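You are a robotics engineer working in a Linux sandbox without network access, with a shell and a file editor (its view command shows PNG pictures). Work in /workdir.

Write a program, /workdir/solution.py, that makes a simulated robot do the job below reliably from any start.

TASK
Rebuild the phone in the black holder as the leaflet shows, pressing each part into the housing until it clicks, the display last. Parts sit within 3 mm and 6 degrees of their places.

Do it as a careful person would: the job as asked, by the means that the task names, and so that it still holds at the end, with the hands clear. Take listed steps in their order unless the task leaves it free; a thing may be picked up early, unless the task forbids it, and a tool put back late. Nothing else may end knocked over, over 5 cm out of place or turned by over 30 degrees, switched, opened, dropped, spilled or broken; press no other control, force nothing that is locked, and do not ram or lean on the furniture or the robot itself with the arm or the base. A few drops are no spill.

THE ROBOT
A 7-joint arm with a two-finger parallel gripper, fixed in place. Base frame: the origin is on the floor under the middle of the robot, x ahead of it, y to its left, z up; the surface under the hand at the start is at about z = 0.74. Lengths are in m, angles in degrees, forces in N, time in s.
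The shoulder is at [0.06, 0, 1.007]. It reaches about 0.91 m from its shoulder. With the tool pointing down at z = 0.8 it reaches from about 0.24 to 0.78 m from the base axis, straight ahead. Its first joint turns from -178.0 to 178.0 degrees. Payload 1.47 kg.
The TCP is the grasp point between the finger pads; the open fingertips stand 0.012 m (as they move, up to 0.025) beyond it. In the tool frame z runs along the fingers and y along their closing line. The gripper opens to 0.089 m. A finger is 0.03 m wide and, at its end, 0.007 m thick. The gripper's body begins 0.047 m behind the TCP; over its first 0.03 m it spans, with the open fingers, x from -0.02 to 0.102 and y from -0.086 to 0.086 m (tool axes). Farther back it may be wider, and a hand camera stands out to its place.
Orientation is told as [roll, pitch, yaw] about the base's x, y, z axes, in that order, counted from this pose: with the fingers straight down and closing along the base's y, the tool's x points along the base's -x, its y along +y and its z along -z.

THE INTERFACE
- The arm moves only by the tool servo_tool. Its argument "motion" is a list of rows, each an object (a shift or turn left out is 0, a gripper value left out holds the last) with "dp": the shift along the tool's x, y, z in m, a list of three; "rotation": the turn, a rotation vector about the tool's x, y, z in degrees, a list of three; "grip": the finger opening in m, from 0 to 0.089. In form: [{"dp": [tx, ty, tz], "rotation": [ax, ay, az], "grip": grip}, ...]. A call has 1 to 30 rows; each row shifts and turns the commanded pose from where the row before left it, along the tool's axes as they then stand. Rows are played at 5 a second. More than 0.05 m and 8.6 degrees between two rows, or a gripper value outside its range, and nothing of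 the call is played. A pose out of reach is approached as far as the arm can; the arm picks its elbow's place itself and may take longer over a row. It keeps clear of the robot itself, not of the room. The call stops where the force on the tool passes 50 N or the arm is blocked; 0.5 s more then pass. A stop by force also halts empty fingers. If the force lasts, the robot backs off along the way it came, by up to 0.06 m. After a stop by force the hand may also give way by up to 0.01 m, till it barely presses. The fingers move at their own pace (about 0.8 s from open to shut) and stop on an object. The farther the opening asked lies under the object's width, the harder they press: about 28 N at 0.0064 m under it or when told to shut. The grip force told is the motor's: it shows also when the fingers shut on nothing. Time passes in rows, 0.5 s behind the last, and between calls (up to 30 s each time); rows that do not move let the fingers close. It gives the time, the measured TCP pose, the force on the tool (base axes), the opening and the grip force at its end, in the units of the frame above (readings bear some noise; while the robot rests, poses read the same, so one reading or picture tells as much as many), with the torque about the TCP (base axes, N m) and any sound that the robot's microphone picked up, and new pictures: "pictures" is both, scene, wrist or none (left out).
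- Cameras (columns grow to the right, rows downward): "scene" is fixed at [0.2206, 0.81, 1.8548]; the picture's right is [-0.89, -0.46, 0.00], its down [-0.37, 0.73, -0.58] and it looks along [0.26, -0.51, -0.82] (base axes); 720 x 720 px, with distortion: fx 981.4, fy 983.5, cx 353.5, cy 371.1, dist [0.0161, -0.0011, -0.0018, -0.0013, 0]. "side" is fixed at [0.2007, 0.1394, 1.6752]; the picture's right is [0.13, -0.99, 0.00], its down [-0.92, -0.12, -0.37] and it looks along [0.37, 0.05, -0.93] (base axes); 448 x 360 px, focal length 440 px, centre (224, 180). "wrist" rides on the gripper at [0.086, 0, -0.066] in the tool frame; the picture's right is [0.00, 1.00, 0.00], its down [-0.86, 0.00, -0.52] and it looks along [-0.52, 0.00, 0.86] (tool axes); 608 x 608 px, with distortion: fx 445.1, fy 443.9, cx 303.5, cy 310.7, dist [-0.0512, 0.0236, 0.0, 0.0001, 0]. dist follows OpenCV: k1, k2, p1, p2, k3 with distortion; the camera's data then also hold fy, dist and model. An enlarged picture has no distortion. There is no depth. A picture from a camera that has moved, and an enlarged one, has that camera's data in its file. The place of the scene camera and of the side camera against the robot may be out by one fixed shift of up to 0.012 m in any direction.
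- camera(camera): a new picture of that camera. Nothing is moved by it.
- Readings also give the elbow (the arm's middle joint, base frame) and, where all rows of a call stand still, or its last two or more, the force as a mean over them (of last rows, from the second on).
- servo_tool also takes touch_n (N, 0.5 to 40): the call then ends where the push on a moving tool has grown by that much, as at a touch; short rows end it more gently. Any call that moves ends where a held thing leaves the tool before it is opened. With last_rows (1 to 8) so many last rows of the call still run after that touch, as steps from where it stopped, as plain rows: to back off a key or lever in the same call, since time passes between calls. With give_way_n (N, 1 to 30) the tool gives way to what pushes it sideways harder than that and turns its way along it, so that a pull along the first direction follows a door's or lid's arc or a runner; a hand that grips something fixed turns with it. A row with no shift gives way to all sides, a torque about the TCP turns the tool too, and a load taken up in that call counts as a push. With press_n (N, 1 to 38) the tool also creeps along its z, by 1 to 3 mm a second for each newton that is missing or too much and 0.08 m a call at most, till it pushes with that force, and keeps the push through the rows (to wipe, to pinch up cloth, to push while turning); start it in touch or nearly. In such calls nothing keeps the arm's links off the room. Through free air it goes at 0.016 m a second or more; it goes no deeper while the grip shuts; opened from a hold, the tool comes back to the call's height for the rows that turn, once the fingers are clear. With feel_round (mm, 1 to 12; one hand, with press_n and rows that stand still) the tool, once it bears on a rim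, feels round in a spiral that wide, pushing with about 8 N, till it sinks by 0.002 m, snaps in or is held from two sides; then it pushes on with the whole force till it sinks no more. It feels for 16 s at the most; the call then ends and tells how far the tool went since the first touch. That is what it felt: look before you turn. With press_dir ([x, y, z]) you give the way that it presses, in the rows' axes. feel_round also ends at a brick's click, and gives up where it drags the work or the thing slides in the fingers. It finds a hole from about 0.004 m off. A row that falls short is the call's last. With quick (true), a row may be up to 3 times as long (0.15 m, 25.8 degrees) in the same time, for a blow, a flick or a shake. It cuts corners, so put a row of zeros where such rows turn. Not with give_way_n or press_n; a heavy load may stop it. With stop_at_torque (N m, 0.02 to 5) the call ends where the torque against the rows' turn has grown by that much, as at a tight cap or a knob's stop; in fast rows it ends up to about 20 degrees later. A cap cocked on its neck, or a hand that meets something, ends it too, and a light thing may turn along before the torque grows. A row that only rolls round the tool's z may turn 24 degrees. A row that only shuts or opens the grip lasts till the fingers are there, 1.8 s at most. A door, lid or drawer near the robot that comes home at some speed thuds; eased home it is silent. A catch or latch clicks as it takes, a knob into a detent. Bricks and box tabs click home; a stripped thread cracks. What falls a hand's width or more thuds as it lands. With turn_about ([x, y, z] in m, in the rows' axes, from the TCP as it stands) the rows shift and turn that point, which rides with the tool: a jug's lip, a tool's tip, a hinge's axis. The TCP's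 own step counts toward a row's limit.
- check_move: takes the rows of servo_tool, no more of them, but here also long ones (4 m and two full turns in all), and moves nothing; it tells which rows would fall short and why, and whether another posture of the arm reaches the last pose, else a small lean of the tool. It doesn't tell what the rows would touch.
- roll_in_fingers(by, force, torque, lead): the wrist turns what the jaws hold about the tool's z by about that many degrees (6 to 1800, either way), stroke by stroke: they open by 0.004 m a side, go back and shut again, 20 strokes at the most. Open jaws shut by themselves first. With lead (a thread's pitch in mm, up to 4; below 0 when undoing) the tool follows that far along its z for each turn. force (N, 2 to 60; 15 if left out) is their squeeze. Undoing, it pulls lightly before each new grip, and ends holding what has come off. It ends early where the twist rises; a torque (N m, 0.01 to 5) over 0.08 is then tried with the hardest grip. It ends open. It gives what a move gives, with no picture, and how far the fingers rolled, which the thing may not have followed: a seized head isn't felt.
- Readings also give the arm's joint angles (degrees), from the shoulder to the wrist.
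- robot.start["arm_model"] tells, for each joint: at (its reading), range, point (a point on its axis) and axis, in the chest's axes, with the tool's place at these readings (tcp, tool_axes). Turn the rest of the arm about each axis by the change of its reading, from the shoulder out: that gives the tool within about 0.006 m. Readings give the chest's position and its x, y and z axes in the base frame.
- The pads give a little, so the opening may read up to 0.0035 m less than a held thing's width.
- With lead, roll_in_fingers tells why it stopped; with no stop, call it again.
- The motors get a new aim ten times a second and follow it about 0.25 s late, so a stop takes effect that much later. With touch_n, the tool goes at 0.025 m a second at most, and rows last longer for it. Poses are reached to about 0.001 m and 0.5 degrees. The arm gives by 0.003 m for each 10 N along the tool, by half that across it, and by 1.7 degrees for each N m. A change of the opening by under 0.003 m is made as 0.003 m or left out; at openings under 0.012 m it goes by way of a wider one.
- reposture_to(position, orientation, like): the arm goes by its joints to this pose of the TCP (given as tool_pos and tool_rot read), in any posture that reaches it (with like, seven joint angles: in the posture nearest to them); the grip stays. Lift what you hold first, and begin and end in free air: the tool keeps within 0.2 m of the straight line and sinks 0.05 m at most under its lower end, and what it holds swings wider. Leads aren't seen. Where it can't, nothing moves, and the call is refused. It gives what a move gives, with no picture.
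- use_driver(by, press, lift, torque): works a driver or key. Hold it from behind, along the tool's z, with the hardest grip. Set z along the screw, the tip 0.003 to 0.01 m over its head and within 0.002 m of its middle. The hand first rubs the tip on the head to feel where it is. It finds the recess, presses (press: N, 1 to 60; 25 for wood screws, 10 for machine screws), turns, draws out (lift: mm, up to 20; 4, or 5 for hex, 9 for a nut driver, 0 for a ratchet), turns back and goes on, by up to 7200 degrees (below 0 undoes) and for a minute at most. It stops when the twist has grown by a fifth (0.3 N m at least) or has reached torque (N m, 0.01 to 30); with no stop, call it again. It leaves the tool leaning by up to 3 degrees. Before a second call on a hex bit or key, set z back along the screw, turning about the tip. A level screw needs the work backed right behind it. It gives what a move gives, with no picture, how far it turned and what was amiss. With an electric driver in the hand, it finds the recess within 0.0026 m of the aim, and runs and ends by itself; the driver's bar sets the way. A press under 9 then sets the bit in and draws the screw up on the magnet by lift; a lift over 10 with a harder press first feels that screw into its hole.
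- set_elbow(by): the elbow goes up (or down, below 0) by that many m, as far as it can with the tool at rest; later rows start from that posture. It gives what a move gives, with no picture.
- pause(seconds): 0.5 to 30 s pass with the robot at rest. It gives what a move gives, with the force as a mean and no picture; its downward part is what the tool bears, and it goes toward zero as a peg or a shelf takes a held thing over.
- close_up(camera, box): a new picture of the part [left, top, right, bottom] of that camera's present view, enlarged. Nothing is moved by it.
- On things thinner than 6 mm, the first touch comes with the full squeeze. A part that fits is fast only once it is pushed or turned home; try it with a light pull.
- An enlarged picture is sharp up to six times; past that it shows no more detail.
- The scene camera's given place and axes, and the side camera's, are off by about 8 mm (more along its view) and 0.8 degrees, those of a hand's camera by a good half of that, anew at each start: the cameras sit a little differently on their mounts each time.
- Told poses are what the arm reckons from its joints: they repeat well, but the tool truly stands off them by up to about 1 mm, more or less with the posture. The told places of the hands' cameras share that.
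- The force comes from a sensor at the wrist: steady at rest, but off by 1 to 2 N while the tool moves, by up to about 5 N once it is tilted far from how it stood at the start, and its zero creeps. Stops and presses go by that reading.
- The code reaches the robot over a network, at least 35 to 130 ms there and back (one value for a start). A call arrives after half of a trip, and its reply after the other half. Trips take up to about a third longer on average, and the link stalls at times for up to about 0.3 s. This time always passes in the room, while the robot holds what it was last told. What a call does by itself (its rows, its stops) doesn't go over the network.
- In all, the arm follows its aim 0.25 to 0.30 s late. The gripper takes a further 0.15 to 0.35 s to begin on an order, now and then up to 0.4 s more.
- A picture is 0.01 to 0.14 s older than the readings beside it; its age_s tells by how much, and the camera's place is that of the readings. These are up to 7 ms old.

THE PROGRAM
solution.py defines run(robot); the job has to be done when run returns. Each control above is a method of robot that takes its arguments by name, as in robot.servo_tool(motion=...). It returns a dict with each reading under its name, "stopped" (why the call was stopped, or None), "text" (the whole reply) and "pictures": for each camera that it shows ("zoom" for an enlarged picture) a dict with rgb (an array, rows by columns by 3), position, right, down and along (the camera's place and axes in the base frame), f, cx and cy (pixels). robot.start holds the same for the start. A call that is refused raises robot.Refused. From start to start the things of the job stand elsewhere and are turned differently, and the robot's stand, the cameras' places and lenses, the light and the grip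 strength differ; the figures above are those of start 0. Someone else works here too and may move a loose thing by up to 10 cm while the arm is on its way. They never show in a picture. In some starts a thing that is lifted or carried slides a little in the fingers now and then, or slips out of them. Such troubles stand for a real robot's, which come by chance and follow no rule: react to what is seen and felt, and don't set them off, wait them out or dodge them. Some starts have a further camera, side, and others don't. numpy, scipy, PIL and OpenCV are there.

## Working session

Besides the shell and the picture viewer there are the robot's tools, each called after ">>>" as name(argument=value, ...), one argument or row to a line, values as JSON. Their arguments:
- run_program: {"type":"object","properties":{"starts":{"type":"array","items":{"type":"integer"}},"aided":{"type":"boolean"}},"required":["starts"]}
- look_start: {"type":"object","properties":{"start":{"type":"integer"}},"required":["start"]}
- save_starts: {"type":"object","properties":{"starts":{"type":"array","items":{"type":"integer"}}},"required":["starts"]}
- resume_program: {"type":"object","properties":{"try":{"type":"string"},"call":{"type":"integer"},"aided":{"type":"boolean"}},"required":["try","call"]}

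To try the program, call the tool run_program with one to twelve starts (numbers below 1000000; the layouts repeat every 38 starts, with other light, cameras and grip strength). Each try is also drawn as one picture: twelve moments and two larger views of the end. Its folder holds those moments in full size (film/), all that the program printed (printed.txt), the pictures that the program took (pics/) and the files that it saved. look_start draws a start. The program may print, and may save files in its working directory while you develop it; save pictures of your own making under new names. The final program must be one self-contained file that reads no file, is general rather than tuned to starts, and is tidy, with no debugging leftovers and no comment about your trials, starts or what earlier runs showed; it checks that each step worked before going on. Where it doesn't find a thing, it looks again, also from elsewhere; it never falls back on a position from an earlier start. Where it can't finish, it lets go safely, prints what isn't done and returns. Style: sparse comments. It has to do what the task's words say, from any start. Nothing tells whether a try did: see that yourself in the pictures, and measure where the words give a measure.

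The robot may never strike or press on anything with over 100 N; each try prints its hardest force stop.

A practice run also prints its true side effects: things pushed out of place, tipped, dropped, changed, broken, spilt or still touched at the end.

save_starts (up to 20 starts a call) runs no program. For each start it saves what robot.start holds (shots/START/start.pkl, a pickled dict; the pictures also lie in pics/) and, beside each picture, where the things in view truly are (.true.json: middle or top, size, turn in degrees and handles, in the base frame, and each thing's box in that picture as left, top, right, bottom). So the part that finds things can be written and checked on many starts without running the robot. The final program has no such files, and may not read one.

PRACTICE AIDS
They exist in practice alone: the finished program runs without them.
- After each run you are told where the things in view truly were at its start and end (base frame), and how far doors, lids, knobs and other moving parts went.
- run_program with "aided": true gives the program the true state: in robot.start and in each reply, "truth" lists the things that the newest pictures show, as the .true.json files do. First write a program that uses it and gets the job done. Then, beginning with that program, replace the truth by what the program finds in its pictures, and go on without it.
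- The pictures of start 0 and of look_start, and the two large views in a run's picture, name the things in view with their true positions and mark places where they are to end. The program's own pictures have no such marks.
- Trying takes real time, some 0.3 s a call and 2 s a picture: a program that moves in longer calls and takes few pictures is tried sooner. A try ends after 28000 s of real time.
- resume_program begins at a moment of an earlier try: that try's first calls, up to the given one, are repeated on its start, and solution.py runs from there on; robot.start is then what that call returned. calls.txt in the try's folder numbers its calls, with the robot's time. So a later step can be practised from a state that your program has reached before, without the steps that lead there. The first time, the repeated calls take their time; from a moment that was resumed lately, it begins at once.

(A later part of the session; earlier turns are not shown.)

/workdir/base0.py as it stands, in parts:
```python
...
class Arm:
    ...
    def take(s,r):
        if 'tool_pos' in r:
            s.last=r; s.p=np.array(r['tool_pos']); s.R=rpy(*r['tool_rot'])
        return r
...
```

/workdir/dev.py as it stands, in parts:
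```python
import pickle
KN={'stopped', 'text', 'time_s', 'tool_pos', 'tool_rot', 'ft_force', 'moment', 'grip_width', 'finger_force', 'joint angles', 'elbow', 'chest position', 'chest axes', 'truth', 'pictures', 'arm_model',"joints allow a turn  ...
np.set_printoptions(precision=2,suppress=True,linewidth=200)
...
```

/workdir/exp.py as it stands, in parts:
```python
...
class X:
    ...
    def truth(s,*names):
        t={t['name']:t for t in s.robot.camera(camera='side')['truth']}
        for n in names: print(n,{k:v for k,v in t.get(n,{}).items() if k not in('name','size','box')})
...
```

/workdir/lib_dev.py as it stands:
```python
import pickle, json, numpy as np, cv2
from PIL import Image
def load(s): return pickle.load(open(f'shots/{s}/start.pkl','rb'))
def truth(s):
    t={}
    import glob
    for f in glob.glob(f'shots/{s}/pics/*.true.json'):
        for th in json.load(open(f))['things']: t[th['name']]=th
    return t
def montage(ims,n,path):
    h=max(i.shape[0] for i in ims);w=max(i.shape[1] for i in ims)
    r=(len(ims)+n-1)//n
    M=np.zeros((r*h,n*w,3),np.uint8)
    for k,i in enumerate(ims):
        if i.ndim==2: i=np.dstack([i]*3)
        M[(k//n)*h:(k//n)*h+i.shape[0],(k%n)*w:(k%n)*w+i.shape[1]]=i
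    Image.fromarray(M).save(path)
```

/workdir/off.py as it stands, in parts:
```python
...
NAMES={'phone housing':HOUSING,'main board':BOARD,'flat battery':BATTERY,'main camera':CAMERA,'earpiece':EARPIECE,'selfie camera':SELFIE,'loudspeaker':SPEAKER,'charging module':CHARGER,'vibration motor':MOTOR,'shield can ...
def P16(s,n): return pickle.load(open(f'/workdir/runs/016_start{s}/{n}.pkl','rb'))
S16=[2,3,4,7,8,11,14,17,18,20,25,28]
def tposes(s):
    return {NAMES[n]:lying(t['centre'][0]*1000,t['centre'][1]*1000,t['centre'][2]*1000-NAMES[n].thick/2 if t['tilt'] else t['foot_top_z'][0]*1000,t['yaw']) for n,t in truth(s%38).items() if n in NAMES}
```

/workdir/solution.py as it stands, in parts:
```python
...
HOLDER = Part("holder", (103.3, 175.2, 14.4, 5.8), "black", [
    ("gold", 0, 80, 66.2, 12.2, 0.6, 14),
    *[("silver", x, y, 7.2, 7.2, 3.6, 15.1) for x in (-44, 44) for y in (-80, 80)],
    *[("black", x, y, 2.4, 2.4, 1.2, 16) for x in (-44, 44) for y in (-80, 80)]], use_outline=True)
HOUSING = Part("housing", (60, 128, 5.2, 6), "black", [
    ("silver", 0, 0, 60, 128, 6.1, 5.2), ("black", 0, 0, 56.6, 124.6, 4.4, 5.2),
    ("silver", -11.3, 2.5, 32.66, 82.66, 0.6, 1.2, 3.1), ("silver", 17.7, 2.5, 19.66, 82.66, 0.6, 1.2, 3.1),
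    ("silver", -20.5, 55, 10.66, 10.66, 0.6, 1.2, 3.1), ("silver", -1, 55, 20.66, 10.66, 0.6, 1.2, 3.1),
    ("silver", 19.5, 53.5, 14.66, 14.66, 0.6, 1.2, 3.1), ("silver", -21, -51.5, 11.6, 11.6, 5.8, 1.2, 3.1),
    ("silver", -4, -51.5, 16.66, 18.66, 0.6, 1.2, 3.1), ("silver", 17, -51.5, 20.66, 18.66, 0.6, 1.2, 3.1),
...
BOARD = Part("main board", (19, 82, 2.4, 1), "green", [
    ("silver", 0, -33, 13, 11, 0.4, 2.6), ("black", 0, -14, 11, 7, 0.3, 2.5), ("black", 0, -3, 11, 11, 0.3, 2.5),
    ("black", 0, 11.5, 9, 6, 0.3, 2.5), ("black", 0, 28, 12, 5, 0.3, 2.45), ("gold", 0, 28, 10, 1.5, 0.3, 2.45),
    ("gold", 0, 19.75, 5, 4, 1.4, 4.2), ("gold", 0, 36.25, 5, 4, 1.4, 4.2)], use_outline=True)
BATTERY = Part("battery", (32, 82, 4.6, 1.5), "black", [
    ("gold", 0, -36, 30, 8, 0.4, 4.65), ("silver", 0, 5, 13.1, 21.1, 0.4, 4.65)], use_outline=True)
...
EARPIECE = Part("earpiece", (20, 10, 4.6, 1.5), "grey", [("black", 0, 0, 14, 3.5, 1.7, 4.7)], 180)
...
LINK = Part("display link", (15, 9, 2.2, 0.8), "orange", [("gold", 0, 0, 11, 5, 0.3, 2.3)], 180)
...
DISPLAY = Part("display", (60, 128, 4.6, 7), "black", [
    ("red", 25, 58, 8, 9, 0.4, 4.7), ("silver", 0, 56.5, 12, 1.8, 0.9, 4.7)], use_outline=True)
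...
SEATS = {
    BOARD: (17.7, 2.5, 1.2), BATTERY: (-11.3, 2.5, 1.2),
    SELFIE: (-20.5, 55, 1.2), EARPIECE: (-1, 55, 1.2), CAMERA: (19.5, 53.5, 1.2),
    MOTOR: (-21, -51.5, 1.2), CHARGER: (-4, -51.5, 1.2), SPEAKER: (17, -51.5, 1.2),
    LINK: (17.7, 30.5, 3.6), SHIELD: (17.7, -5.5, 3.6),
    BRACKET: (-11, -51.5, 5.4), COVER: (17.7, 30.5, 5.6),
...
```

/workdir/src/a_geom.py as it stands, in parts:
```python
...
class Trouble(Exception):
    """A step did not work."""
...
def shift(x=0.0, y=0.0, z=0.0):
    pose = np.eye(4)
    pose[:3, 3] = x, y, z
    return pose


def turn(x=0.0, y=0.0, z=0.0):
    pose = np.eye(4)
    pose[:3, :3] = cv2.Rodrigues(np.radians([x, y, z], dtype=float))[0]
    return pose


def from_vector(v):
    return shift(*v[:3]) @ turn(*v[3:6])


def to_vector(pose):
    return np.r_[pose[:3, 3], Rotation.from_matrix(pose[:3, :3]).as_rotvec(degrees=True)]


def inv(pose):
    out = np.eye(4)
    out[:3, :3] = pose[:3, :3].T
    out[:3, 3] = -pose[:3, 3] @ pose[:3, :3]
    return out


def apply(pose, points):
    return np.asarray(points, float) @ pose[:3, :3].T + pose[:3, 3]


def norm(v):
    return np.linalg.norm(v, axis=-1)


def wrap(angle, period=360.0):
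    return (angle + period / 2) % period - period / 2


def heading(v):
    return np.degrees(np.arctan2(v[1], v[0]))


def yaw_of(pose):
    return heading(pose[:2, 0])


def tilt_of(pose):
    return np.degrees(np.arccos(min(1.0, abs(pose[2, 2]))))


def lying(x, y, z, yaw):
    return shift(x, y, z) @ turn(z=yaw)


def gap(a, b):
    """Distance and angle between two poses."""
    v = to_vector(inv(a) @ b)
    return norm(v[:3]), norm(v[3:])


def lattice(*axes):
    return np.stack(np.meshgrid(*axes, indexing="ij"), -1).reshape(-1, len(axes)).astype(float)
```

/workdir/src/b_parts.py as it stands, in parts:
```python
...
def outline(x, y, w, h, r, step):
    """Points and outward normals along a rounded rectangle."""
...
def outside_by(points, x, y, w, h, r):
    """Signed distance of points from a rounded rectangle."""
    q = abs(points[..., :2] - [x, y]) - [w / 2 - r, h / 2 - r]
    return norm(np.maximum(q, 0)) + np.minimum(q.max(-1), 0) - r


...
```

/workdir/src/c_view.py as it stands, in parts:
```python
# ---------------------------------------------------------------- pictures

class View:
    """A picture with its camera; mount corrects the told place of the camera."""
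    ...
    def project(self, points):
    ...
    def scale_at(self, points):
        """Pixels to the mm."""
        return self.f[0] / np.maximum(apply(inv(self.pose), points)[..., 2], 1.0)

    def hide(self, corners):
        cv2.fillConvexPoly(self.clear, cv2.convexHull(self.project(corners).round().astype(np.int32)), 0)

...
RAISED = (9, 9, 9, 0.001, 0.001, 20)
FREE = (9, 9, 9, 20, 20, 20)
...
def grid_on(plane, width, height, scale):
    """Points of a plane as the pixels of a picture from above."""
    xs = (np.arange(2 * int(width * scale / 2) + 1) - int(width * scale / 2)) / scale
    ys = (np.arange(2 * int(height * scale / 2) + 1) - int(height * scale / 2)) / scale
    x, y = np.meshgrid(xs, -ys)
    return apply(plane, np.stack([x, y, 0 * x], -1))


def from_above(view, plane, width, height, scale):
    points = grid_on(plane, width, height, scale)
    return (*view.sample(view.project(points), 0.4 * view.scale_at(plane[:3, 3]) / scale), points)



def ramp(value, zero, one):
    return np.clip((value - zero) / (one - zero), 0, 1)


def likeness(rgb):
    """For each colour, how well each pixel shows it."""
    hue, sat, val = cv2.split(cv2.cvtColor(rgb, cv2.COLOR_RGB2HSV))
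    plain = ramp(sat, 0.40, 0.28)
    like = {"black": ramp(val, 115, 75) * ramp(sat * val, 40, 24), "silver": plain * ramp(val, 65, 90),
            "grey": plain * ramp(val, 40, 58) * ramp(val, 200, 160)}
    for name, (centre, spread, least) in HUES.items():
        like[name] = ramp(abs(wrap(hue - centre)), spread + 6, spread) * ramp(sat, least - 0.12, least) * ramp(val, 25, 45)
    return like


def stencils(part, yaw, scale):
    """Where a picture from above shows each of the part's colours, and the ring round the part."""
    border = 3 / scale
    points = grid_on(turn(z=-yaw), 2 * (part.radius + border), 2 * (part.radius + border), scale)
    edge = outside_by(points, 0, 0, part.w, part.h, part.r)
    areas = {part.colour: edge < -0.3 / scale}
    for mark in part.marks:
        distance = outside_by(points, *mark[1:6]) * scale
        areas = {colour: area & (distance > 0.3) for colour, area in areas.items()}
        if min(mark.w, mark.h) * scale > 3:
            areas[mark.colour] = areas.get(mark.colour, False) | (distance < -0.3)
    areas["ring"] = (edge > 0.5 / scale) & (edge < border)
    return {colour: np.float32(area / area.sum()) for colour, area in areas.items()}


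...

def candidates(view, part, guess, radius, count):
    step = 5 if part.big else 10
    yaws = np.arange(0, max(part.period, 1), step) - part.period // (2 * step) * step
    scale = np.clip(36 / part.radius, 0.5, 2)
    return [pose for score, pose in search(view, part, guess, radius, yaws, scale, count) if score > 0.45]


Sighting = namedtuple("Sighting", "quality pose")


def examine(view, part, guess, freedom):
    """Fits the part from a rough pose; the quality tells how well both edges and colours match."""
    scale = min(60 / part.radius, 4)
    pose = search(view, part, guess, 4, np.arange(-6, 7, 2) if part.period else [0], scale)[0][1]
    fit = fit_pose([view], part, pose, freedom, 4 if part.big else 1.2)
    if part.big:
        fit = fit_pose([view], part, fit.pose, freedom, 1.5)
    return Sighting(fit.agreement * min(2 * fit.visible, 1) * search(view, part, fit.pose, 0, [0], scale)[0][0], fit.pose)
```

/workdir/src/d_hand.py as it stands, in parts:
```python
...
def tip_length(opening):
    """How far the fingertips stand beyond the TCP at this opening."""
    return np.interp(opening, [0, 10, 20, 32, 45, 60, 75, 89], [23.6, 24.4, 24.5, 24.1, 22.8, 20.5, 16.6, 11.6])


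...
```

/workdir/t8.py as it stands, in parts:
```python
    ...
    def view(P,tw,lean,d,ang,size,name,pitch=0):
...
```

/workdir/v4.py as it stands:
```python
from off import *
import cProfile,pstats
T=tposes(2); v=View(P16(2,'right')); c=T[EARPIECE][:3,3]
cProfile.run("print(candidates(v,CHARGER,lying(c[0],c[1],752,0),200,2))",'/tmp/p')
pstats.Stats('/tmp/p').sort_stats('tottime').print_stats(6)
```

```bash
cd /workdir && python - <<'EOF'
p=open('src/c_view.py').read()
a=p.index('def stencils'); b=p.index('def candidates')
p=p[:a]+'''def probes(part, scale):
    """Points on the part for each of its colours, and points just round it."""
    points = grid_on(np.eye(4), part.w, part.h, 2 * scale)[..., :2].reshape(-1, 2)
    areas = {part.colour: outside_by(points, 0, 0, part.w, part.h, part.r) * scale < -0.7}
    for mark in part.marks:
        distance = outside_by(points, *mark[1:6]) * scale
        areas = {colour: area & (distance > 0.7) for colour, area in areas.items()}
        if min(mark.w, mark.h) * scale > 3.9:
            areas[mark.colour] = areas.get(mark.colour, False) | (distance < -0.7)
    chance = np.random.default_rng(0)
    grown = 4 / scale
    ring = outline(0, 0, part.w + grown, part.h + grown, part.r + grown / 2, (part.w + part.h) / 14)[0]
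    return {colour: chance.permutation(points[area])[:60 if colour == part.colour else 30] for colour, area in areas.items()}, ring


def search(view, part, guess, radius, yaws, scale, count=1):
    """The poses near the guess at which the picture best shows the part's colours, each with its score."""
    size = 2 * (radius + part.radius) + 12 / scale
    rgb, clear, points = from_above(view, guess @ shift(z=part.thick), size, size, scale)
    like = {colour: np.where(clear, image, np.float32(0.25)) for colour, image in likeness(rgb).items()}
    areas, ring = probes(part, scale)
    places = apply(inv(guess), points)[..., :2].reshape(-1, 2)
    window = np.ones((int(2 * part.radius * scale),) * 2, np.uint8)
    hopeful = np.min([cv2.dilate(like[colour], window) for colour in areas], 0).ravel() > 0.5
    index = np.union1d(np.flatnonzero(hopeful & (abs(places).max(1) <= radius)), [len(places) // 2])

    def share(colour, offsets, yaw):
        steps = (offsets @ turn(z=yaw)[:2, :2].T * scale).round().astype(int) @ [1, -len(clear)]
        return sum(like[colour].take(index + step) for step in steps) / len(steps)

    scores = np.array([(1 - 0.6 * share(part.colour, ring, yaw))
                       * np.prod([share(*area, yaw) + 0.01 for area in areas.items()], 0) ** (1 / len(areas)) for yaw in yaws])
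    best, hits = scores.max(0), []
    for _ in range(count):
        near = norm(places[index] - places[index[best.argmax()]]) < min(part.w, part.h) / 2
        rows, columns = np.nonzero(scores[:, near] >= best.max() - 0.01)
        yaw = yaws[scores[:, best.argmax()].argmax()]
        yaw += np.median(np.clip(wrap(np.take(yaws, rows) - yaw, part.period or 360), -10, 10))
        hits.append((best.max(), guess @ lying(*places[index[near]][columns].mean(0), 0, yaw)))
        best[near] = 0
    return hits


'''+p[b:]
open('src/c_view.py','w').write(p)
EOF
timeout 100 python v4.py | head -30; cat > v5.py <<'EOF'
from off import *
ims=[]
for s in (4,11,17):
  for n in ('cal0',):
    rgb=P16(s,n)['rgb']; l=likeness(cv2.GaussianBlur(np.float32(rgb),(0,0),1))
    ims+= [rgb,(np.dstack([l['gold'],l['silver'],l['black']])*255).astype(np.uint8)]
    print(s,np.median(rgb[290:320,290:320].reshape(-1,3),0))
montage([cv2.resize(i,(300,300),interpolation=cv2.INTER_AREA) for i in ims],6,'m.png')
EOF
python v5.py
```

```text
[]
Thu Dec 24 10:25:37 2026    /tmp/p

         13765 function calls (13763 primitive calls) in 0.291 seconds

   Ordered by: internal time
   List reduced from 146 to 6 due to restriction <6>

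   ncalls  tottime  percall  cumtime  percall filename:lineno(function)
        1    0.054    0.054    0.064    0.064 /workdir/src/c_view.py:18(project)
        5    0.047    0.009    0.047    0.009 /workdir/src/a_geom.py:45(apply)
        8    0.042    0.005    0.042    0.005 /workdir/src/a_geom.py:53(wrap)
       57    0.030    0.001    0.030    0.001 {method 'reduce' of 'numpy.ufunc' objects}
        2    0.014    0.007    0.014    0.007 {remap}


4 [30. 60. 53.]
11 [28. 59. 53.]
17 [48. 97. 88.]
```

View /workdir/m.png

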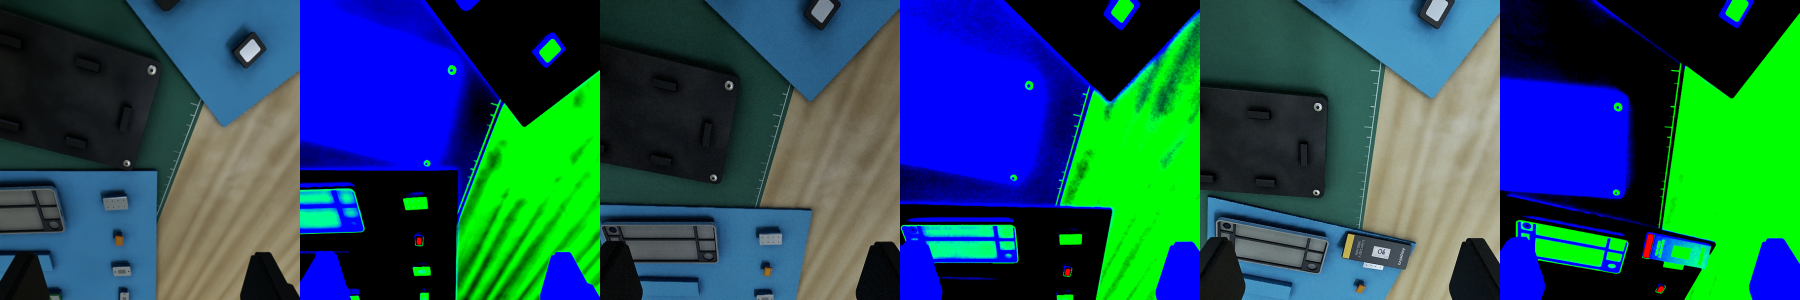

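```bash
cd /workdir && python - <<'EOF'
p=open('src/c_view.py').read()
p=p.replace('ramp(val, 115, 75) * ramp(sat * val, 40, 24)','ramp(val, 140, 70) * ramp((sat - 0.15) * val, 16, 6)')
p=p.replace('areas, ring = probes(part, scale)','areas, ring = probes(part, min(scale, view.scale_at(guess[:3, 3])))')
open('src/c_view.py','w').write(p)
EOF
cat > v3.py <<'EOF'
from off import *
import time,collections
R=collections.defaultdict(list)
t0=time.time()
def V(s,n):
    z=P16(s,n); v=View(z); o=z['opening']/2; tip=tip_length(2*o)
    for sg in (-1,1): v.hide(apply(z['tool'],lattice([-22,22],[sg*(o-5),sg*(o+22)],[tip-70,tip+5])))
    return v
for s in S16:
    T=tposes(s)
    for side in ('left','right'):
        v=V(s,side)
        c=T[LINK if side=='left' else EARPIECE][:3,3]
        for p in NAMES.values():
            if p in (BATTERY,BOARD): continue
            step = 5 if p.big else 10
            yaws = np.arange(0, max(p.period, 1), step)
            H=search(v,p,lying(c[0],c[1],752,0),170,yaws,np.clip(36/p.radius,.5,2),4)
            for k,(sc,pose) in enumerate(H):
                R[p,norm(pose[:2,3]-T[p][:2,3])<16].append(round(sc,2))
                if norm(pose[:2,3]-T[p][:2,3])<16:
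                    R[p,'rank'].append(k); break
print(time.time()-t0)
for p in NAMES.values():
    if (p,True) in R: print(p,np.array(sorted(R[p,True])[-12:]),np.array(sorted(R[p,False])[-3:]),R[p,'rank'])
for s in S16:
    T=tposes(s); v=V(s,'bat'); b=T[BATTERY][:3,3]
    C=candidates(v,BATTERY,lying(b[0],b[1],746,0),60,2)
    print(s,[(float(round(e.quality,2)),round(tilt_of(e.pose)),round(yaw_of(e.pose))) for e in (examine(v,BATTERY,c,FREE) for c in C)],truth(s)['flat battery']['tilt'],round(yaw_of(T[BATTERY])),end=' | ')
    for n in ('over',):
        v=V(s,n); c=(T[HOUSING][:3,3]+T[DISPLAY][:3,3])/2
        C=candidates(v,HOLDER,lying(c[0],c[1],740,0),200,2)
        print([float(round(e.quality,2)) for e in (examine(v,HOLDER,c,FREE) for c in C)],end=' ')
    print()
EOF
timeout 500 python v3.py
```

```text
98.0255856513977
housing [0.57 0.81 0.95 0.95 0.95 0.96 0.96 0.96 0.97 0.98 0.98 0.99] [0.61 0.64 0.68] [0, 0, 0, 0, 0, 0, 0, 0, 0, 0, 0, 1]
main camera [0.53 0.53 0.62 0.63 0.65 0.67 0.78 0.81 0.81 0.84 0.85 0.86] [0.25 0.25 0.28] [0, 0, 0, 0, 0, 0, 0, 0, 0, 0, 0, 0]
earpiece [0.74 0.9  0.92 0.93 0.94 0.95 0.97 0.97 0.98 0.98 0.99 0.99] [0.79 0.8  0.85] [0, 0, 0, 0, 0, 0, 0, 0, 0, 0, 0, 0]
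selfie camera [0.77 0.79 0.81 0.82 0.85 0.86 0.95 0.97] [0.88 0.93 0.98] [0, 0, 0, 0, 0, 2, 1, 0]
loudspeaker [0.5  0.63 0.76 0.79 0.79 0.79 0.82 0.85 0.86 0.88 0.88 0.97] [0.71 0.71 0.72] [0, 0, 0, 0, 0, 0, 0, 0, 0, 0, 0, 1]
charging module [0.91 0.95 0.95 0.95 0.96 0.96 0.96 0.96 0.97 0.98 0.98 0.99] [0.49 0.49 0.52] [0, 0, 0, 0, 0, 0, 0, 0, 0, 0, 0, 0]
vibration motor [0.55 0.58 0.58 0.62 0.63 0.64 0.64 0.68 0.74 0.81 0.86] [0.52 0.52 0.53] [0, 0, 0, 0, 0, 0, 0, 0, 0, 0, 0]
shield can [0.99 1.01 1.01 1.01 1.01 1.01 1.01 1.01 1.01 1.01 1.01] [0.88 0.91 0.98] [0, 0, 0, 0, 0, 0, 0, 0, 0, 0, 0]
display link [0.78 0.83 0.87 0.89 0.92 0.93 0.93 0.94 0.95 0.96 0.96 0.97] [0.56 0.56 0.59] [0, 0, 0, 0, 0, 0, 0, 0, 0, 0, 0, 0]
link cover [0.96 1.01 1.01 1.01 1.01 1.01 1.01 1.01 1.01 1.01 1.01 1.01] [0.9  0.95 1.  ] [0, 0, 0, 0, 0, 0, 0, 0, 0, 0, 0, 0]
motor bracket [0.93 0.97 0.98 1.   1.   1.   1.   1.01 1.01 1.01 1.01] [0.85 0.86 0.89] [0, 0, 0, 0, 0, 0, 0, 0, 0, 0, 0]
display [0.94 0.96 0.97 0.97 0.98 0.98 0.99 0.99 0.99 0.99 1.   1.  ] [0.03 0.03 0.03] [0, 0, 0, 0, 0, 0, 0, 0, 0, 0, 0, 0]
2 [(0.83, 11, 126), (0.05, 5, 80)] 11 126 | Traceback (most recent call last):
  File "/workdir/v3.py", line 33, in <module>
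    print([float(round(e.quality,2)) for e in (examine(v,HOLDER,c,FREE) for c in C)],end=' ')
                                              ^^^^^^^^^^^^^^^^^^^^^^^^^^^^^^^^^^^^^
  File "/workdir/v3.py", line 33, in <genexpr>
    print([float(round(e.quality,2)) for e in (examine(v,HOLDER,c,FREE) for c in C)],end=' ')
                                               ~~~~~~~^^^^^^^^^^^^^^^^^
  File "/workdir/src/c_view.py", line 199, in examine
    pose = search(view, part, guess, 4, np.arange(-6, 7, 2) if part.period else [0], scale)[0][1]
           ~~~~~~^^^^^^^^^^^^^^^^^^^^^^^^^^^^^^^^^^^^^^^^^^^^^^^^^^^^^^^^^^^^^^^^^^^^^^^^^^
  File "/workdir/src/c_view.py", line 174, in search
    * np.prod([share(*area, yaw) + 0.01 for area in areas.items()], 0) ** (1 / len(areas)) for yaw in yaws])
               ~~~~~^^^^^^^^^^^^
  File "/workdir/src/c_view.py", line 171, in share
    return sum(like[colour].take(index + step) for step in steps) / len(steps)
           ~~~~~~~~~~~~~~~~~~~~~~~~~~~~~~~~~~~~~~~~~~~~~~~~~~~~~~~^~~~~~~~~~~~
ZeroDivisionError: division by zero
```

```bash
cd /workdir && cp -r src src_old && python - <<'EOF'
from off import *
print({tuple(np.round(load(s)['chest position'],3)) for s in range(40)})
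print(load(3)['pictures']['wrist'].keys())
p=open('src/c_view.py').read()
a=p.index('    return {colour: chance.permutation'); b=p.index('def search')
p=p[:a]+'''    return {colour: chance.permutation(points[area])[:60 if colour == part.colour else 30]
            for colour, area in areas.items() if area.sum() > 12}, ring


'''+p[b:]
p=p.replace('return [pose for score, pose in search(view, part, guess, radius, yaws, scale, count) if score > 0.45]','return [hit for hit in search(view, part, guess, radius, yaws, scale, count) if hit.quality > 0.4]')
p=p.replace('Sighting = namedtuple("Sighting", "quality pose")\n\n\n','')
p=p.replace('def search(view','Sighting = namedtuple("Sighting", "quality pose")\n\n\ndef search(view')
p=p.replace('hits.append((best.max(), guess','hits.append(Sighting(best.max(), guess').replace('scale)[0][1]','scale)[0].pose').replace('scale)[0][0]','scale)[0].quality')
open('src/c_view.py','w').write(p)
EOF
grep -h -o "'heard': '[^']*'" runs/*/printed.txt | sort | uniq -c; grep -h "snap" runs/015*/printed.txt | head -20; grep -h -B1 -A3 "left the tool" runs/*/printed.txt | head -8 | cut -c1-250; grep -h "check_move" -A2 t?.py | head
```

```text
{(np.float64(-0.0), np.float64(-0.0), np.float64(1.007))}
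dict_keys(['position', 'right', 'down', 'along', 'f', 'cx', 'cy', 'fy', 'dist', 'model', 'age_s', 'rgb'])
      3 'heard': 'snap'
  press 15 [-6.91  1.04 12.95] [665.5 -88.4] tip 4.65 snap
  press 15 [-5.96  0.75 13.42] [ 664.3 -128.8] tip 4.65 snap
  press 10 [-2.81  0.57  9.05] [559.  -88.1] tip 4.45 snap
  press 15 [-7.33  1.39 13.82] [ 558.8 -125.8] tip 4.55 snap
down 439.7 [ 640.4 -127.   785.1] err [-0.01  0.5  -0.  ] F [-0.4 -0.3  0.4] M [0.05, -0.05, 0.0] g 0.0 21.1  stopped in row 8: the force on the tool  {'heard': 'snap'}
  press 10 [-3.81  0.17  8.86] [ 605.  -126.1] tip 5.35 snap
  press 7 [-2.21  0.49  6.07] [558.8 -97.8] tip 5.75 snap
  press 25 [-9.64  3.07 24.  ] [559.  -97.7] tip 5.35 snap
down 595.6 [ 641.2 -126.   786.1] err [ 0.54  0.04 -0.  ] F [-0.2 -0.5  0.5] M [0.08, -0.02, 0.0] g 0.0 21.1  stopped in row 9: the force on the tool  {'heard': 'snap'}
grip 45.1 [684.7 166.2 779.1] err [ 0.33  0.22 -0.61  0.1  -0.1  -0.05] F [0.01 0.57 1.61] M [-0.02, 0.03, 0.01] g 0.0 22.2   
lift 46.1 [684.8 165.6 797.5] err [ 0.4   0.82 -0.    0.1  -0.1   0.05] F [-0.1  0.2  0.4] M [-0.02, -0.01, -0.01] g 0.0 22.6  stopped in row 3: the held thing left the tool; the commande {'stopped in row 3': 'the held thing left the tool; the comman
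over 52.7 [ 611.8 -127.5  789.6] err [ 0.19  1.32  0.04  0.1   0.1  -0.15] F [-0.07  0.05 -0.18] M [-0.01, 0.0, 0.0] g 0.0 23.2 [-10.5, 31.4, -2.9, 104.9, 2.4, 43.8, -14.8]  
inhand [ 0.13  3.75  3.65  2.29 -5.33 -0.05] 0.23684210526315788 0.41605839416058393 housing [-0.18  0.15  0.29 -0.    0.    0.01] 0.985239852398524 0.4608843537414966
over 54.5 [ 609.  -128.5  783.7] err [ 0.11  0.59 -0.43  0.26 -0.04 -0.18] F [-0.19  0.04  0.08] M [-0.06, -0.03, 0.01] g 0.0 22.5   
    print(robot.check_move(motion=[{'dp':[-0.4,0,0]}]))
```

```bash
cd /workdir && cat > src/d_hand.py <<'EOF'

# ---------------------------------------------------------------- the arm

DOWN = turn(y=180)
SHOULDER = np.array([60.0, 0.0, 1007.0])


def tip_length(opening):
    """How far the fingertips stand beyond the TCP at this opening."""
    return np.interp(opening, [0, 10, 20, 32, 45, 60, 75, 89], [23.6, 24.4, 24.5, 24.1, 22.8, 20.5, 16.6, 11.6])


def fingertips(pose, opening):
    half = opening / 2
    return apply(pose, lattice([-16, -8, 0, 8, 16], [-half - 8, -half - 2, half + 2, half + 8], [tip_length(opening)]))


def lowest(pose, opening):
    return fingertips(pose, opening)[:, 2].min()


def azimuth(point):
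    return heading(point[:2] - SHOULDER[:2])


def lean_of(pose):
    """The turn that takes straight down to the tool's axis."""
    axis = np.cross([0, 0, -1], pose[:3, 2])
    return axis / max(norm(axis), 1e-9) * tilt_of(pose)


def twist_of(pose):
    """The wrist's turn: 0 with the hand camera on the far side, near 180 at the last joint's ends."""
    return wrap(yaw_of(turn(*-lean_of(pose)) @ pose) - azimuth(pose[:3, 3]))


def to_polar(pose):
    point = pose[:3, 3]
    return np.r_[azimuth(point), norm(point[:2] - SHOULDER[:2]), point[2], twist_of(pose), lean_of(pose)]


def from_polar(bearing, radius, z, twist, *lean):
    point = apply(lying(*SHOULDER[:2], z, bearing), [radius, 0, 0])
    return shift(*point) @ turn(*lean) @ turn(z=bearing + twist) @ turn(x=180)


def strain(pose):
    """A cost that rises as the pose nears the end of the arm's reach or of the wrist's turn."""
    wrist = pose[:3, 3] - 247 * pose[:3, 2] - SHOULDER
    along = wrist @ pose[:3, 2]
    stretch = np.hypot(along, norm(wrist - along * pose[:3, 2]) - 76)
    twist = abs(twist_of(pose))
    return 5 * max(stretch - 632, 0) + 5 * max(twist + tilt_of(pose) - 163, 0) + 0.05 * max(twist - 100, 0) + 0.002 * twist


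class Hand:
    def __init__(self, robot):
        self.robot = robot
        self.clicks = 0
        self.note(robot.start)
        self.aim = self.pose.copy()
        self.chance = np.random.default_rng(0)

    def note(self, reply):
        self.pose = shift(*np.multiply(reply["tool_pos"], 1000.0))
        self.pose[:3, :3] = Rotation.from_euler("xyz", reply["tool_rot"], degrees=True).as_matrix() @ DOWN[:3, :3]
        self.opening = reply["grip_width"] * 1000.0
        self.tip = lowest(self.pose, self.opening)
        self.force = np.array(reply.get("mean force", reply["ft_force"]), float)
        self.joints = reply["joint angles"]
        self.stopped = reply["stopped"]
        self.clicks += str(reply.get("heard")).count("snap")
        log_reply(self, reply)  #DEV

    def play(self, poses, grip=None, **options):
        """Runs through the poses, one a row. Returns whether it got to the end."""
        for first in range(0, len(poses), 30):
            rows, last = [], self.aim
            for pose in poses[first:first + 30]:
                v = to_vector(inv(last) @ pose)
                rows.append({"dp": (v[:3] / 1000).tolist(), "rotation": v[3:].tolist()})
                last = pose
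            if grip is not None and first == 0:
                rows[0]["grip"] = float(np.clip(grip, 0, 88.8)) / 1000
            self.note(self.robot.servo_tool(motion=rows, **options))
            if self.stopped:
                way = last[:3, 3] - self.aim[:3, 3]
                way /= max(norm(way), 1e-9)
                last = shift(*way * (way @ (self.pose[:3, 3] - self.aim[:3, 3]))) @ self.aim
            off, angle = gap(last, self.pose)
            arrived = off < 2 + 0.4 * norm(self.force) and angle < 1.5 + 0.1 * norm(self.force)
            self.aim = last if arrived and "press_n" not in options else self.pose.copy()
            if self.stopped or off > 6 + 0.4 * norm(self.force) or angle > 5:
                return False
        return True

    def line(self, goal, step=40.0, start=None):
        """Rows toward the goal, round the base and never across the last joint's end."""
        a, b = to_polar(self.aim if start is None else start), to_polar(goal)
        d = b - a
        length = norm([np.radians(d[0]) * max(a[1], b[1]), d[1], d[2]])
        count = int(max(length / step, (abs(d[0] + d[3]) + norm(d[4:])) / 8)) + 1
        return [from_polar(*v) for v in np.linspace(a, b, count + 1)[1:]]

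    def move(self, goal, step=40.0, **options):
        return self.play(self.line(goal, step), **options)

    def settle(self, goal, across=1.0, up=1.0, grip=None):
        """Comes to rest at goal. The arm stops a little off by chance, so it steps back and tries again."""
        way = self.line(goal, 20)
        for _ in range(10):
            if not self.play(way + [goal] * 2, grip):
                return False
            miss = self.pose[:3, 3] - goal[:3, 3]
            self.aim = self.aim @ from_vector(to_vector(inv(self.aim) @ self.pose) * np.repeat([0.5, 0.25], 3))
            if norm(miss[:2]) < across and abs(miss[2]) < up and gap(goal, self.pose)[1] < 0.6:
                break
            way, grip = [shift(z=2) @ goal @ from_vector(self.chance.uniform(-1, 1, 6) * [1.5, 1.2, 1, 0.7, 0.7, 0.7]), goal], None
        return True

    def grip(self, opening):
        self.play([self.aim] * 3, grip=opening)

    def feel_down(self, distance, force=2):
        """Sinks slowly. Returns whether it touched something."""
        self.move(shift(z=-distance) @ self.aim, 1, touch_n=force)
        return bool(self.stopped)

    def rise(self, distance, step=20):
        self.move(shift(z=distance) @ self.aim, step)

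    def raise_elbow(self):
        if abs(self.joints[2]) > 25:
            self.note(self.robot.set_elbow(by=0.2))
            self.aim = self.pose.copy()

    def face(self, bearing):
        """Takes up a plain posture, elbow up, high over the table."""
        goal = from_polar(bearing, 400, SHOULDER[2] + 50, 0, 0, 0, 0)
        angles = Rotation.from_matrix((goal @ DOWN)[:3, :3]).as_euler("xyz", degrees=True)
        self.note(self.robot.reposture_to(position=(goal[:3, 3] / 1000).tolist(), orientation=angles.tolist(),
                                          like=[float(bearing), 10, 0, 100, 0, 70, 0]))
        self.aim = goal

EOF
cat > src/e_bench.py <<'EOF'

# ---------------------------------------------------------------- the bench

# Something that stands on the table: the pose of its top and its size.
Block = namedtuple("Block", "pose w h")
POSTS = [(x, y, 6, 19) for x in (-33, 33) for y in (-30.5, 30.5)] + [(0, y, 22, 6) for y in (-67, 67)]
PLATE_HEIGHT, POST_HEIGHT, TRAY_HEIGHT, PEDESTAL_HEIGHT, TRAVEL_HEIGHT = 14, 20.6, 4, 12, 42


def level(pose):
    return lying(*pose[:3, 3], yaw_of(pose))


def block_of(part, pose):
    return Block(lying(*pose[:2, 3], part.corners(pose)[:, 2].max(), yaw_of(pose)), part.w, part.h)


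def block_round(points, z):
    (x, y), (w, h), yaw = cv2.minAreaRect(np.float32(points[:, :2]))
    return Block(lying(x, y, z, yaw), w, h)


def beyond(block, points):
    return outside_by(apply(inv(block.pose), points), 0, 0, block.w, block.h, 0)


def blobs(mask, thinnest, least):
    """The connected areas of a mask, the largest first."""
    mask = cv2.morphologyEx(np.uint8(mask), cv2.MORPH_OPEN, np.ones((thinnest, thinnest), np.uint8))
    labels = cv2.connectedComponents(mask)[1]
    sizes = np.bincount(labels.ravel())
    return [labels == k for k in np.argsort(-sizes) if k and sizes[k] > least]


def blue_areas(view, plane, size, scale):
    rgb, clear, points = from_above(view, plane, size, size, scale)
    blue = (likeness(rgb)["blue"] > 0.7) & clear & (rgb[..., 2] > 85) & (norm(points[..., :2] - SHOULDER[:2]) < 920)
    return [points[area] for area in blobs(blue, int(10 * scale), 4000 * scale ** 2)]


class Bench:
    """What the robot has seen of the table, and the safe ways over it."""

    def __init__(self, robot, hand):
        self.robot, self.hand = robot, hand
        self.lens = View(robot.start["pictures"]["wrist"])
        self.camera = inv(hand.pose) @ self.lens.told
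        self.mount = np.eye(4)
        self.table = 740.0
        self.holder = self.phone = self.overview = self.unknown = None
        self.trays, self.blocks, self.places, self.fitted = [], [], {}, []

    # ------------------------------------------------------------ getting about

    def ground(self, points, without=None):
        blocks = self.trays + self.blocks + [block_of(*item) for item in self.places.items() if item[0] is not without]
        blocks += [Block(self.holder @ shift(z=PLATE_HEIGHT), HOLDER.w, HOLDER.h)]
        blocks += [Block(self.holder @ shift(x, y, POST_HEIGHT), w, h) for x, y, w, h in POSTS]
        return np.max([np.where(beyond(block, points) < 0.5, block.pose[2, 3], self.table) for block in blocks], 0)

    def chart(self):
        """Maps how far each point lies beyond the holder and the trays, where tall things may stand."""
        known = np.zeros((600, 600), np.uint8)
        for block in self.trays + [block_of(HOLDER, self.holder)]:
            corners = apply(block.pose, lattice([-block.w / 2, block.w / 2], [-block.h / 2, block.h / 2], [0]))
            cv2.fillConvexPoly(known, cv2.convexHull(np.int32(np.r_[corners, [SHOULDER]][:, :2] / 4 + 300)), 1)
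        known = cv2.morphologyEx(known, cv2.MORPH_CLOSE, cv2.getStructuringElement(cv2.MORPH_ELLIPSE, (45, 45)))
        self.unknown = 4 * cv2.distanceTransform(1 - known, cv2.DIST_L2, 5)

    def overhang(self, pose, opening):
        """How much higher the gripper's body would have to be to clear a leaning leaflet wherever it stood."""
        if self.unknown is None:
            return 0.0
        half = 48 + opening / 2
        body = apply(pose, [(-25, -half, -47), (-25, half, -47), (25, -half, -47), (25, half, -47), (108, -50, -47), (108, 50, -47)])
        columns, rows = np.int32(body[:, :2] / 4 + 300).T
        return max((self.table + np.minimum(2 * self.unknown[rows, columns], 290) - body[:, 2]).max(), 0.0)

    def drawn_back(self, pose, opening):
        for _ in range(30):
            if self.overhang(pose, opening):
                way = apply(self.holder, [0, -120, 0])[:2] - pose[:2, 3]
                pose = shift(*way * 12 / max(norm(way), 12)) @ pose
        return pose

    def go(self, goal, grip=None, step=40):
        """Travels over the parts to the goal; beyond the known area it feels its way."""
        hand = self.hand
        opening = max(hand.opening, grip or 0)
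        ends = []
        for pose in (hand.aim, goal):
            height = self.table + TRAVEL_HEIGHT + min(self.overhang(pose, opening), 30)
            ends.append(shift(z=max(height - lowest(pose, 20), 0)) @ pose)
        inner = [self.drawn_back(pose, opening) for pose in ends]
        stops = [hand.aim, ends[0], inner[0]] + [self.drawn_back(pose, opening) for pose in hand.line(inner[1], step - 1, inner[0])]
        legs = [hand.line(b, step, a) for a, b in zip(stops, stops[1:])]
        done = gap(hand.aim, ends[0])[0] < 0.1 or hand.play(legs[0])
        done = done and hand.play(sum(legs[1:], []), grip)
        hand.raise_elbow()
        if done and inner[1] is not ends[1]:
            done = hand.play(hand.line(ends[1], 5) + hand.line(goal, 5, ends[1]), touch_n=6)
        if not (done and hand.settle(goal, 1.5, 1.5)):
            raise Trouble("the hand did not get where it was going")

    # ------------------------------------------------------------ looking

    def look(self, points):
        """A picture from the hand, enlarged to these points, with the fingers masked."""
        hand = self.hand
        self.lens.pose = hand.pose @ self.camera @ self.mount
        size = len(self.lens.rgb)
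        uv = np.clip(self.lens.project(points), 0, size)
        side = int(np.clip(np.ptp(uv, axis=0).max(), size / 6 + 1, size))
        left, top = np.clip((uv.min(0) + uv.max(0) - side) / 2, 0, size - side).astype(int).tolist()
        reply = self.robot.close_up(camera="wrist", box=[left, top, left + side, top + side])
        view = View(reply["pictures"]["zoom"], self.mount)
        tip, half = tip_length(hand.opening), hand.opening / 2
        doubt = 0.4 if self.unknown is not None else 8
        for sign in (-1, 1):
            view.hide(apply(hand.pose, lattice([-16 - doubt, 16 + doubt], [sign * (half - doubt), sign * (half + 10 + doubt)], [tip - 40, tip + doubt])))
            view.hide(apply(hand.pose, lattice([-14, 20 + doubt], [sign * half, sign * (half + 20 + doubt)], [tip - 80, tip - 20])))
            view.hide(apply(hand.pose, lattice([-14, 22 + doubt], [sign * half, sign * (half + 45)], [tip - 80, tip - 45])))
        log_view(view, reply)  #DEV
        return view

    def aim_camera(self, point, distance, twist, lean):
        """Goes where the hand camera has the point at this distance, a little above the picture's middle."""
        bearing = azimuth(point)
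        pose = from_polar(bearing, 0, 0, twist, *apply(turn(z=bearing), [0, -lean, 0]))
        pose = shift(*point - apply(pose @ self.camera, [0, -0.1 * distance, distance])) @ pose
        while strain(pose) > 10 and to_polar(pose)[1] > 400:
            pose = from_polar(*to_polar(pose) - 10 * np.eye(7)[1])
        self.go(self.drawn_back(pose, 89), grip=89)

    def overlook(self, point, height=450):
        """Looks straight down on the point."""
        radius = np.clip(norm(point[:2] - SHOULDER[:2]), 430, 800)
        self.aim_camera(apply(lying(*SHOULDER[:2], self.table, azimuth(point)), [radius, 0, 0]), height, 0, 28)

    def look_round(self, point, radius):
        return self.look(lattice([-radius, 0, radius], [-radius, 0, radius], [0]) @ turn(z=azimuth(point))[:3, :3].T + [*point[:2], self.table])

    def sight(self, part, guess, radius, freedom=None, least=0.35):
        """The pose of the part if a new picture shows it within radius of the guess, else None."""
        freedom = freedom or (FREE if part.big else RAISED)
        view = self.look(part.corners(guess, radius + 3))
        found = [examine(view, part, guess, freedom)]
        if found[0].quality < 0.6:
            found += [examine(view, part, hit.pose, freedom) for hit in candidates(view, part, level(guess), radius, 2)]
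        log("sight", part, [(round(float(f.quality), 2), to_vector(inv(guess) @ f.pose)) for f in found])  #DEV
        found = [f for f in found if f.quality > least and abs(f.pose[2, 3] - guess[2, 3]) < 30]
        return max(found, key=lambda f: f.quality).pose if found else None

    def scan(self, point, radius, parts):
        """Searches round the point for the parts that are missing, and checks each find in an enlarged picture."""
        parts = [part for part in parts if part not in self.places]
        view = self.look_round(point, radius)
        plane = lying(*point[:2], self.table + PEDESTAL_HEIGHT - 2, yaw_of(self.holder))
        hits = [(*hit, part) for part in parts for hit in candidates(view, part, plane, radius, 2 if part.big else 8)]
        tried = []
        for score, guess, part in sorted(hits, key=lambda hit: (not hit[2].marks, -hit[0])):
            taken = any(beyond(block_of(*item), guess[:3, 3]) < 2 for item in self.places.items())
            if part in self.places or tried.count(part) == 3 or score < 0.5 or (taken and not part.big):
                continue
            tried.append(part)
            pose = self.sight(part, guess, 5)
            if pose is not None:
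                self.places[part] = pose
        return view

    def hunt(self, part):
        """Looks for a part from above, first where it was last, then all over the bench."""
        last = self.places.pop(part, self.holder)[:3, 3]
        spots = apply(self.holder, lattice([-400, -200, 0, 200, 400], [-200, 0, 200], [0]))
        spots = sorted([tray.pose[:3, 3] for tray in self.trays], key=lambda p: norm(p - last)) + sorted(spots, key=lambda p: norm(p - last))
        for spot in [last] + spots:
            self.overlook(spot)
            self.scan(spot, 280 if part.big else 150, [part])
            if part in self.places:
                return
        raise Trouble(f"the {part} is nowhere to be seen")

    # ------------------------------------------------------------ the first survey

    def find_holder(self):
        areas = blue_areas(View(self.robot.start["pictures"]["scene"]), shift(300, 0, self.table), 1800, 0.4)
        spots = [np.concatenate(areas).mean(0)] if areas else []
        spots += [apply(lying(*SHOULDER[:2], 0, bearing), [560, 0, 0]) for bearing in (0, 35, -35, -70, 70, -105, 105)]
        for spot in spots:
            self.hand.face(azimuth(spot))
            self.overlook(spot + apply(turn(z=azimuth(spot)), [40, 0, 0]), 480)
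            self.overview = self.look_round(spot, 500)
            for hit in candidates(self.overview, HOLDER, lying(*spot[:2], self.table, 0), 280, 2):
                self.holder = self.sight(HOLDER, hit.pose, 10, least=0.3)
                if self.holder is not None:
                    return
        raise Trouble("the holder is nowhere to be seen")

    def calibrate(self):
        """Finds how the camera sits on the hand, from views of the holder and one touch of its plate."""
        hand, shots, touches = self.hand, [], []

        def errors(x):
            mount, holder = from_vector(x[:6]), lying(*x[6:])
            off = [to_vector(inv(holder) @ told @ mount @ seen) / np.repeat([0.4, 0.2], 3) for told, seen in shots]
            height = [((shots[k][0] @ mount @ shots[k][1])[2, 3] + PLATE_HEIGHT - z) / 0.05 for k, z in touches]
            return np.r_[np.ravel(off), height, x[:6] / np.repeat([6, 0.7], 3)]

        def shoot():
            view = self.look(HOLDER.corners(self.holder, 15))
            guesses = [hit.pose for hit in search(view, HOLDER, level(self.holder), 25, [-3, 0, 3], 0.6)] + [self.holder]
            best = max((examine(view, HOLDER, guess, FREE) for guess in guesses), key=lambda f: f.quality)
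            if best.quality > 0.25:
                shots.append((view.told, inv(view.pose) @ best.pose))
            log("shot", best.quality, to_vector(best.pose))  #DEV
            return best.quality > 0.25

        def solve():
            x = least_squares(errors, np.r_[to_vector(self.mount), self.holder[:3, 3], yaw_of(self.holder)], loss="soft_l1").x
            self.mount, self.holder = from_vector(x[:6]), lying(*x[6:])
            log("mount", x, errors(x)[:-6])  #DEV

        for twist, lean, distance in ((0, 25, 260), (-95, 0, 230), (95, 0, 230), (60, 0, 260), (-60, 0, 260), (0, 10, 300)):
            if len(shots) < 3:
                self.aim_camera(self.holder[:3, 3], distance, twist, lean)
                if shoot():
                    solve()
        self.table = self.holder[2, 3]
        self.scan(self.holder[:3, 3], 110, [BATTERY])
        spots = [self.holder @ lying(0, y, PLATE_HEIGHT + tip_length(0), 90) @ turn(x=180) for y in (0, -20, -40, 20)]
        for pose in sorted(spots, key=lambda p: self.ground(fingertips(p, 10)).max()):
            self.go(shift(z=22) @ pose, grip=0)
            hand.move(shift(z=6) @ pose, 3, touch_n=3)
            touched = hand.stopped or hand.feel_down(14)
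            tip = hand.tip
            hand.rise(8)
            hand.grip(89)
            if touched and abs(tip - lowest(pose, 0)) < 4 and shoot():
                touches.append((len(shots) - 1, tip))
                break
        if len(shots) < 4 or not touches:
            raise Trouble("the hand camera could not be calibrated")
        solve()
        self.table = self.holder[2, 3]

    def survey_tray(self, point):
        self.overlook(point)
        view = self.scan(point, 310, [HOUSING, BOARD, BATTERY, DISPLAY])
        plane = shift(*point[:2], self.table + TRAY_HEIGHT)
        areas = blue_areas(view, plane, 560, 0.6)
        if not areas:
            return
        tray = block_round(min(areas, key=lambda area: norm(area.mean(0) - point)), plane[2, 3])
        self.trays.append(tray)
        view = self.scan(tray.pose[:3, 3], 165, [part for part in SEATS if not part.big])
        rgb, clear, points = from_above(view, tray.pose @ shift(z=10), tray.w - 16, tray.h - 16, 1)
        other = clear & (likeness(rgb)["blue"] < 0.2)
        for item in self.places.items():
            other &= beyond(block_of(*item), points) > 3
        self.blocks += [block_round(points[area], self.table + PEDESTAL_HEIGHT + 3) for area in blobs(other, 3, 30)]
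        log("tray", to_vector(tray.pose), tray[1:], [(to_vector(b.pose), b[1:]) for b in self.blocks])  #DEV

    def survey(self):
        self.find_holder()
        self.calibrate()
        self.overview.pose = self.overview.told @ self.mount
        for area in blue_areas(self.overview, self.holder @ shift(z=TRAY_HEIGHT), 900, 0.5)[:2]:
            self.survey_tray(area.mean(0))
        if HOUSING in self.places:
            # The battery's pedestal stands beside the housing; when bare it is blue on blue.
            self.blocks.append(Block(level(self.places[HOUSING]) @ shift(x=-77), 30, 80))
        self.chart()
        log("places", {part: to_vector(pose) for part, pose in self.places.items()})  #DEV

EOF
python - <<'EOF'
from off import *
for s in range(0,38,3):
    T=tposes(s)
    if HOUSING in T and BOARD in T: print(s,to_vector(inv(T[HOUSING])@T[BOARD])[[0,1,5]],end='; ')
ims=[]
for s in (2,14,11):
    v=View(P16(s,'left')); T=tposes(s); h=candidates(v,HOUSING,T[HOUSING],20,1)[0].pose; h=examine(v,HOUSING,h,FREE).pose
    im=from_above(v,h@shift(x=-77),100,130,4)[0].astype(np.uint8); cv2.rectangle(im,(200-60,260-160),(200+60,260+160),(255,0,0),1); ims.append(im)
montage(ims,3,'m.png')
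EOF
```

```text
0 [-154.73   10.41    0.  ]; 3 [-154.74   10.17    0.  ]; 6 [-155.18   10.07    0.  ]; 9 [-153.81   10.54    0.  ]; 12 [-154.73   11.91    0.  ]; 15 [-154.     10.51    0.  ]; 18 [-154.88    9.86    0.  ]; 21 [-153.98   10.67    0.  ]; 24 [-154.86   10.22   -1.  ]; 27 [-154.32   10.1     0.  ]; 30 [-155.08    9.35    0.  ]; 33 [-154.09   11.82    0.  ]; 36 [-155.7    11.44    1.  ]; 
```

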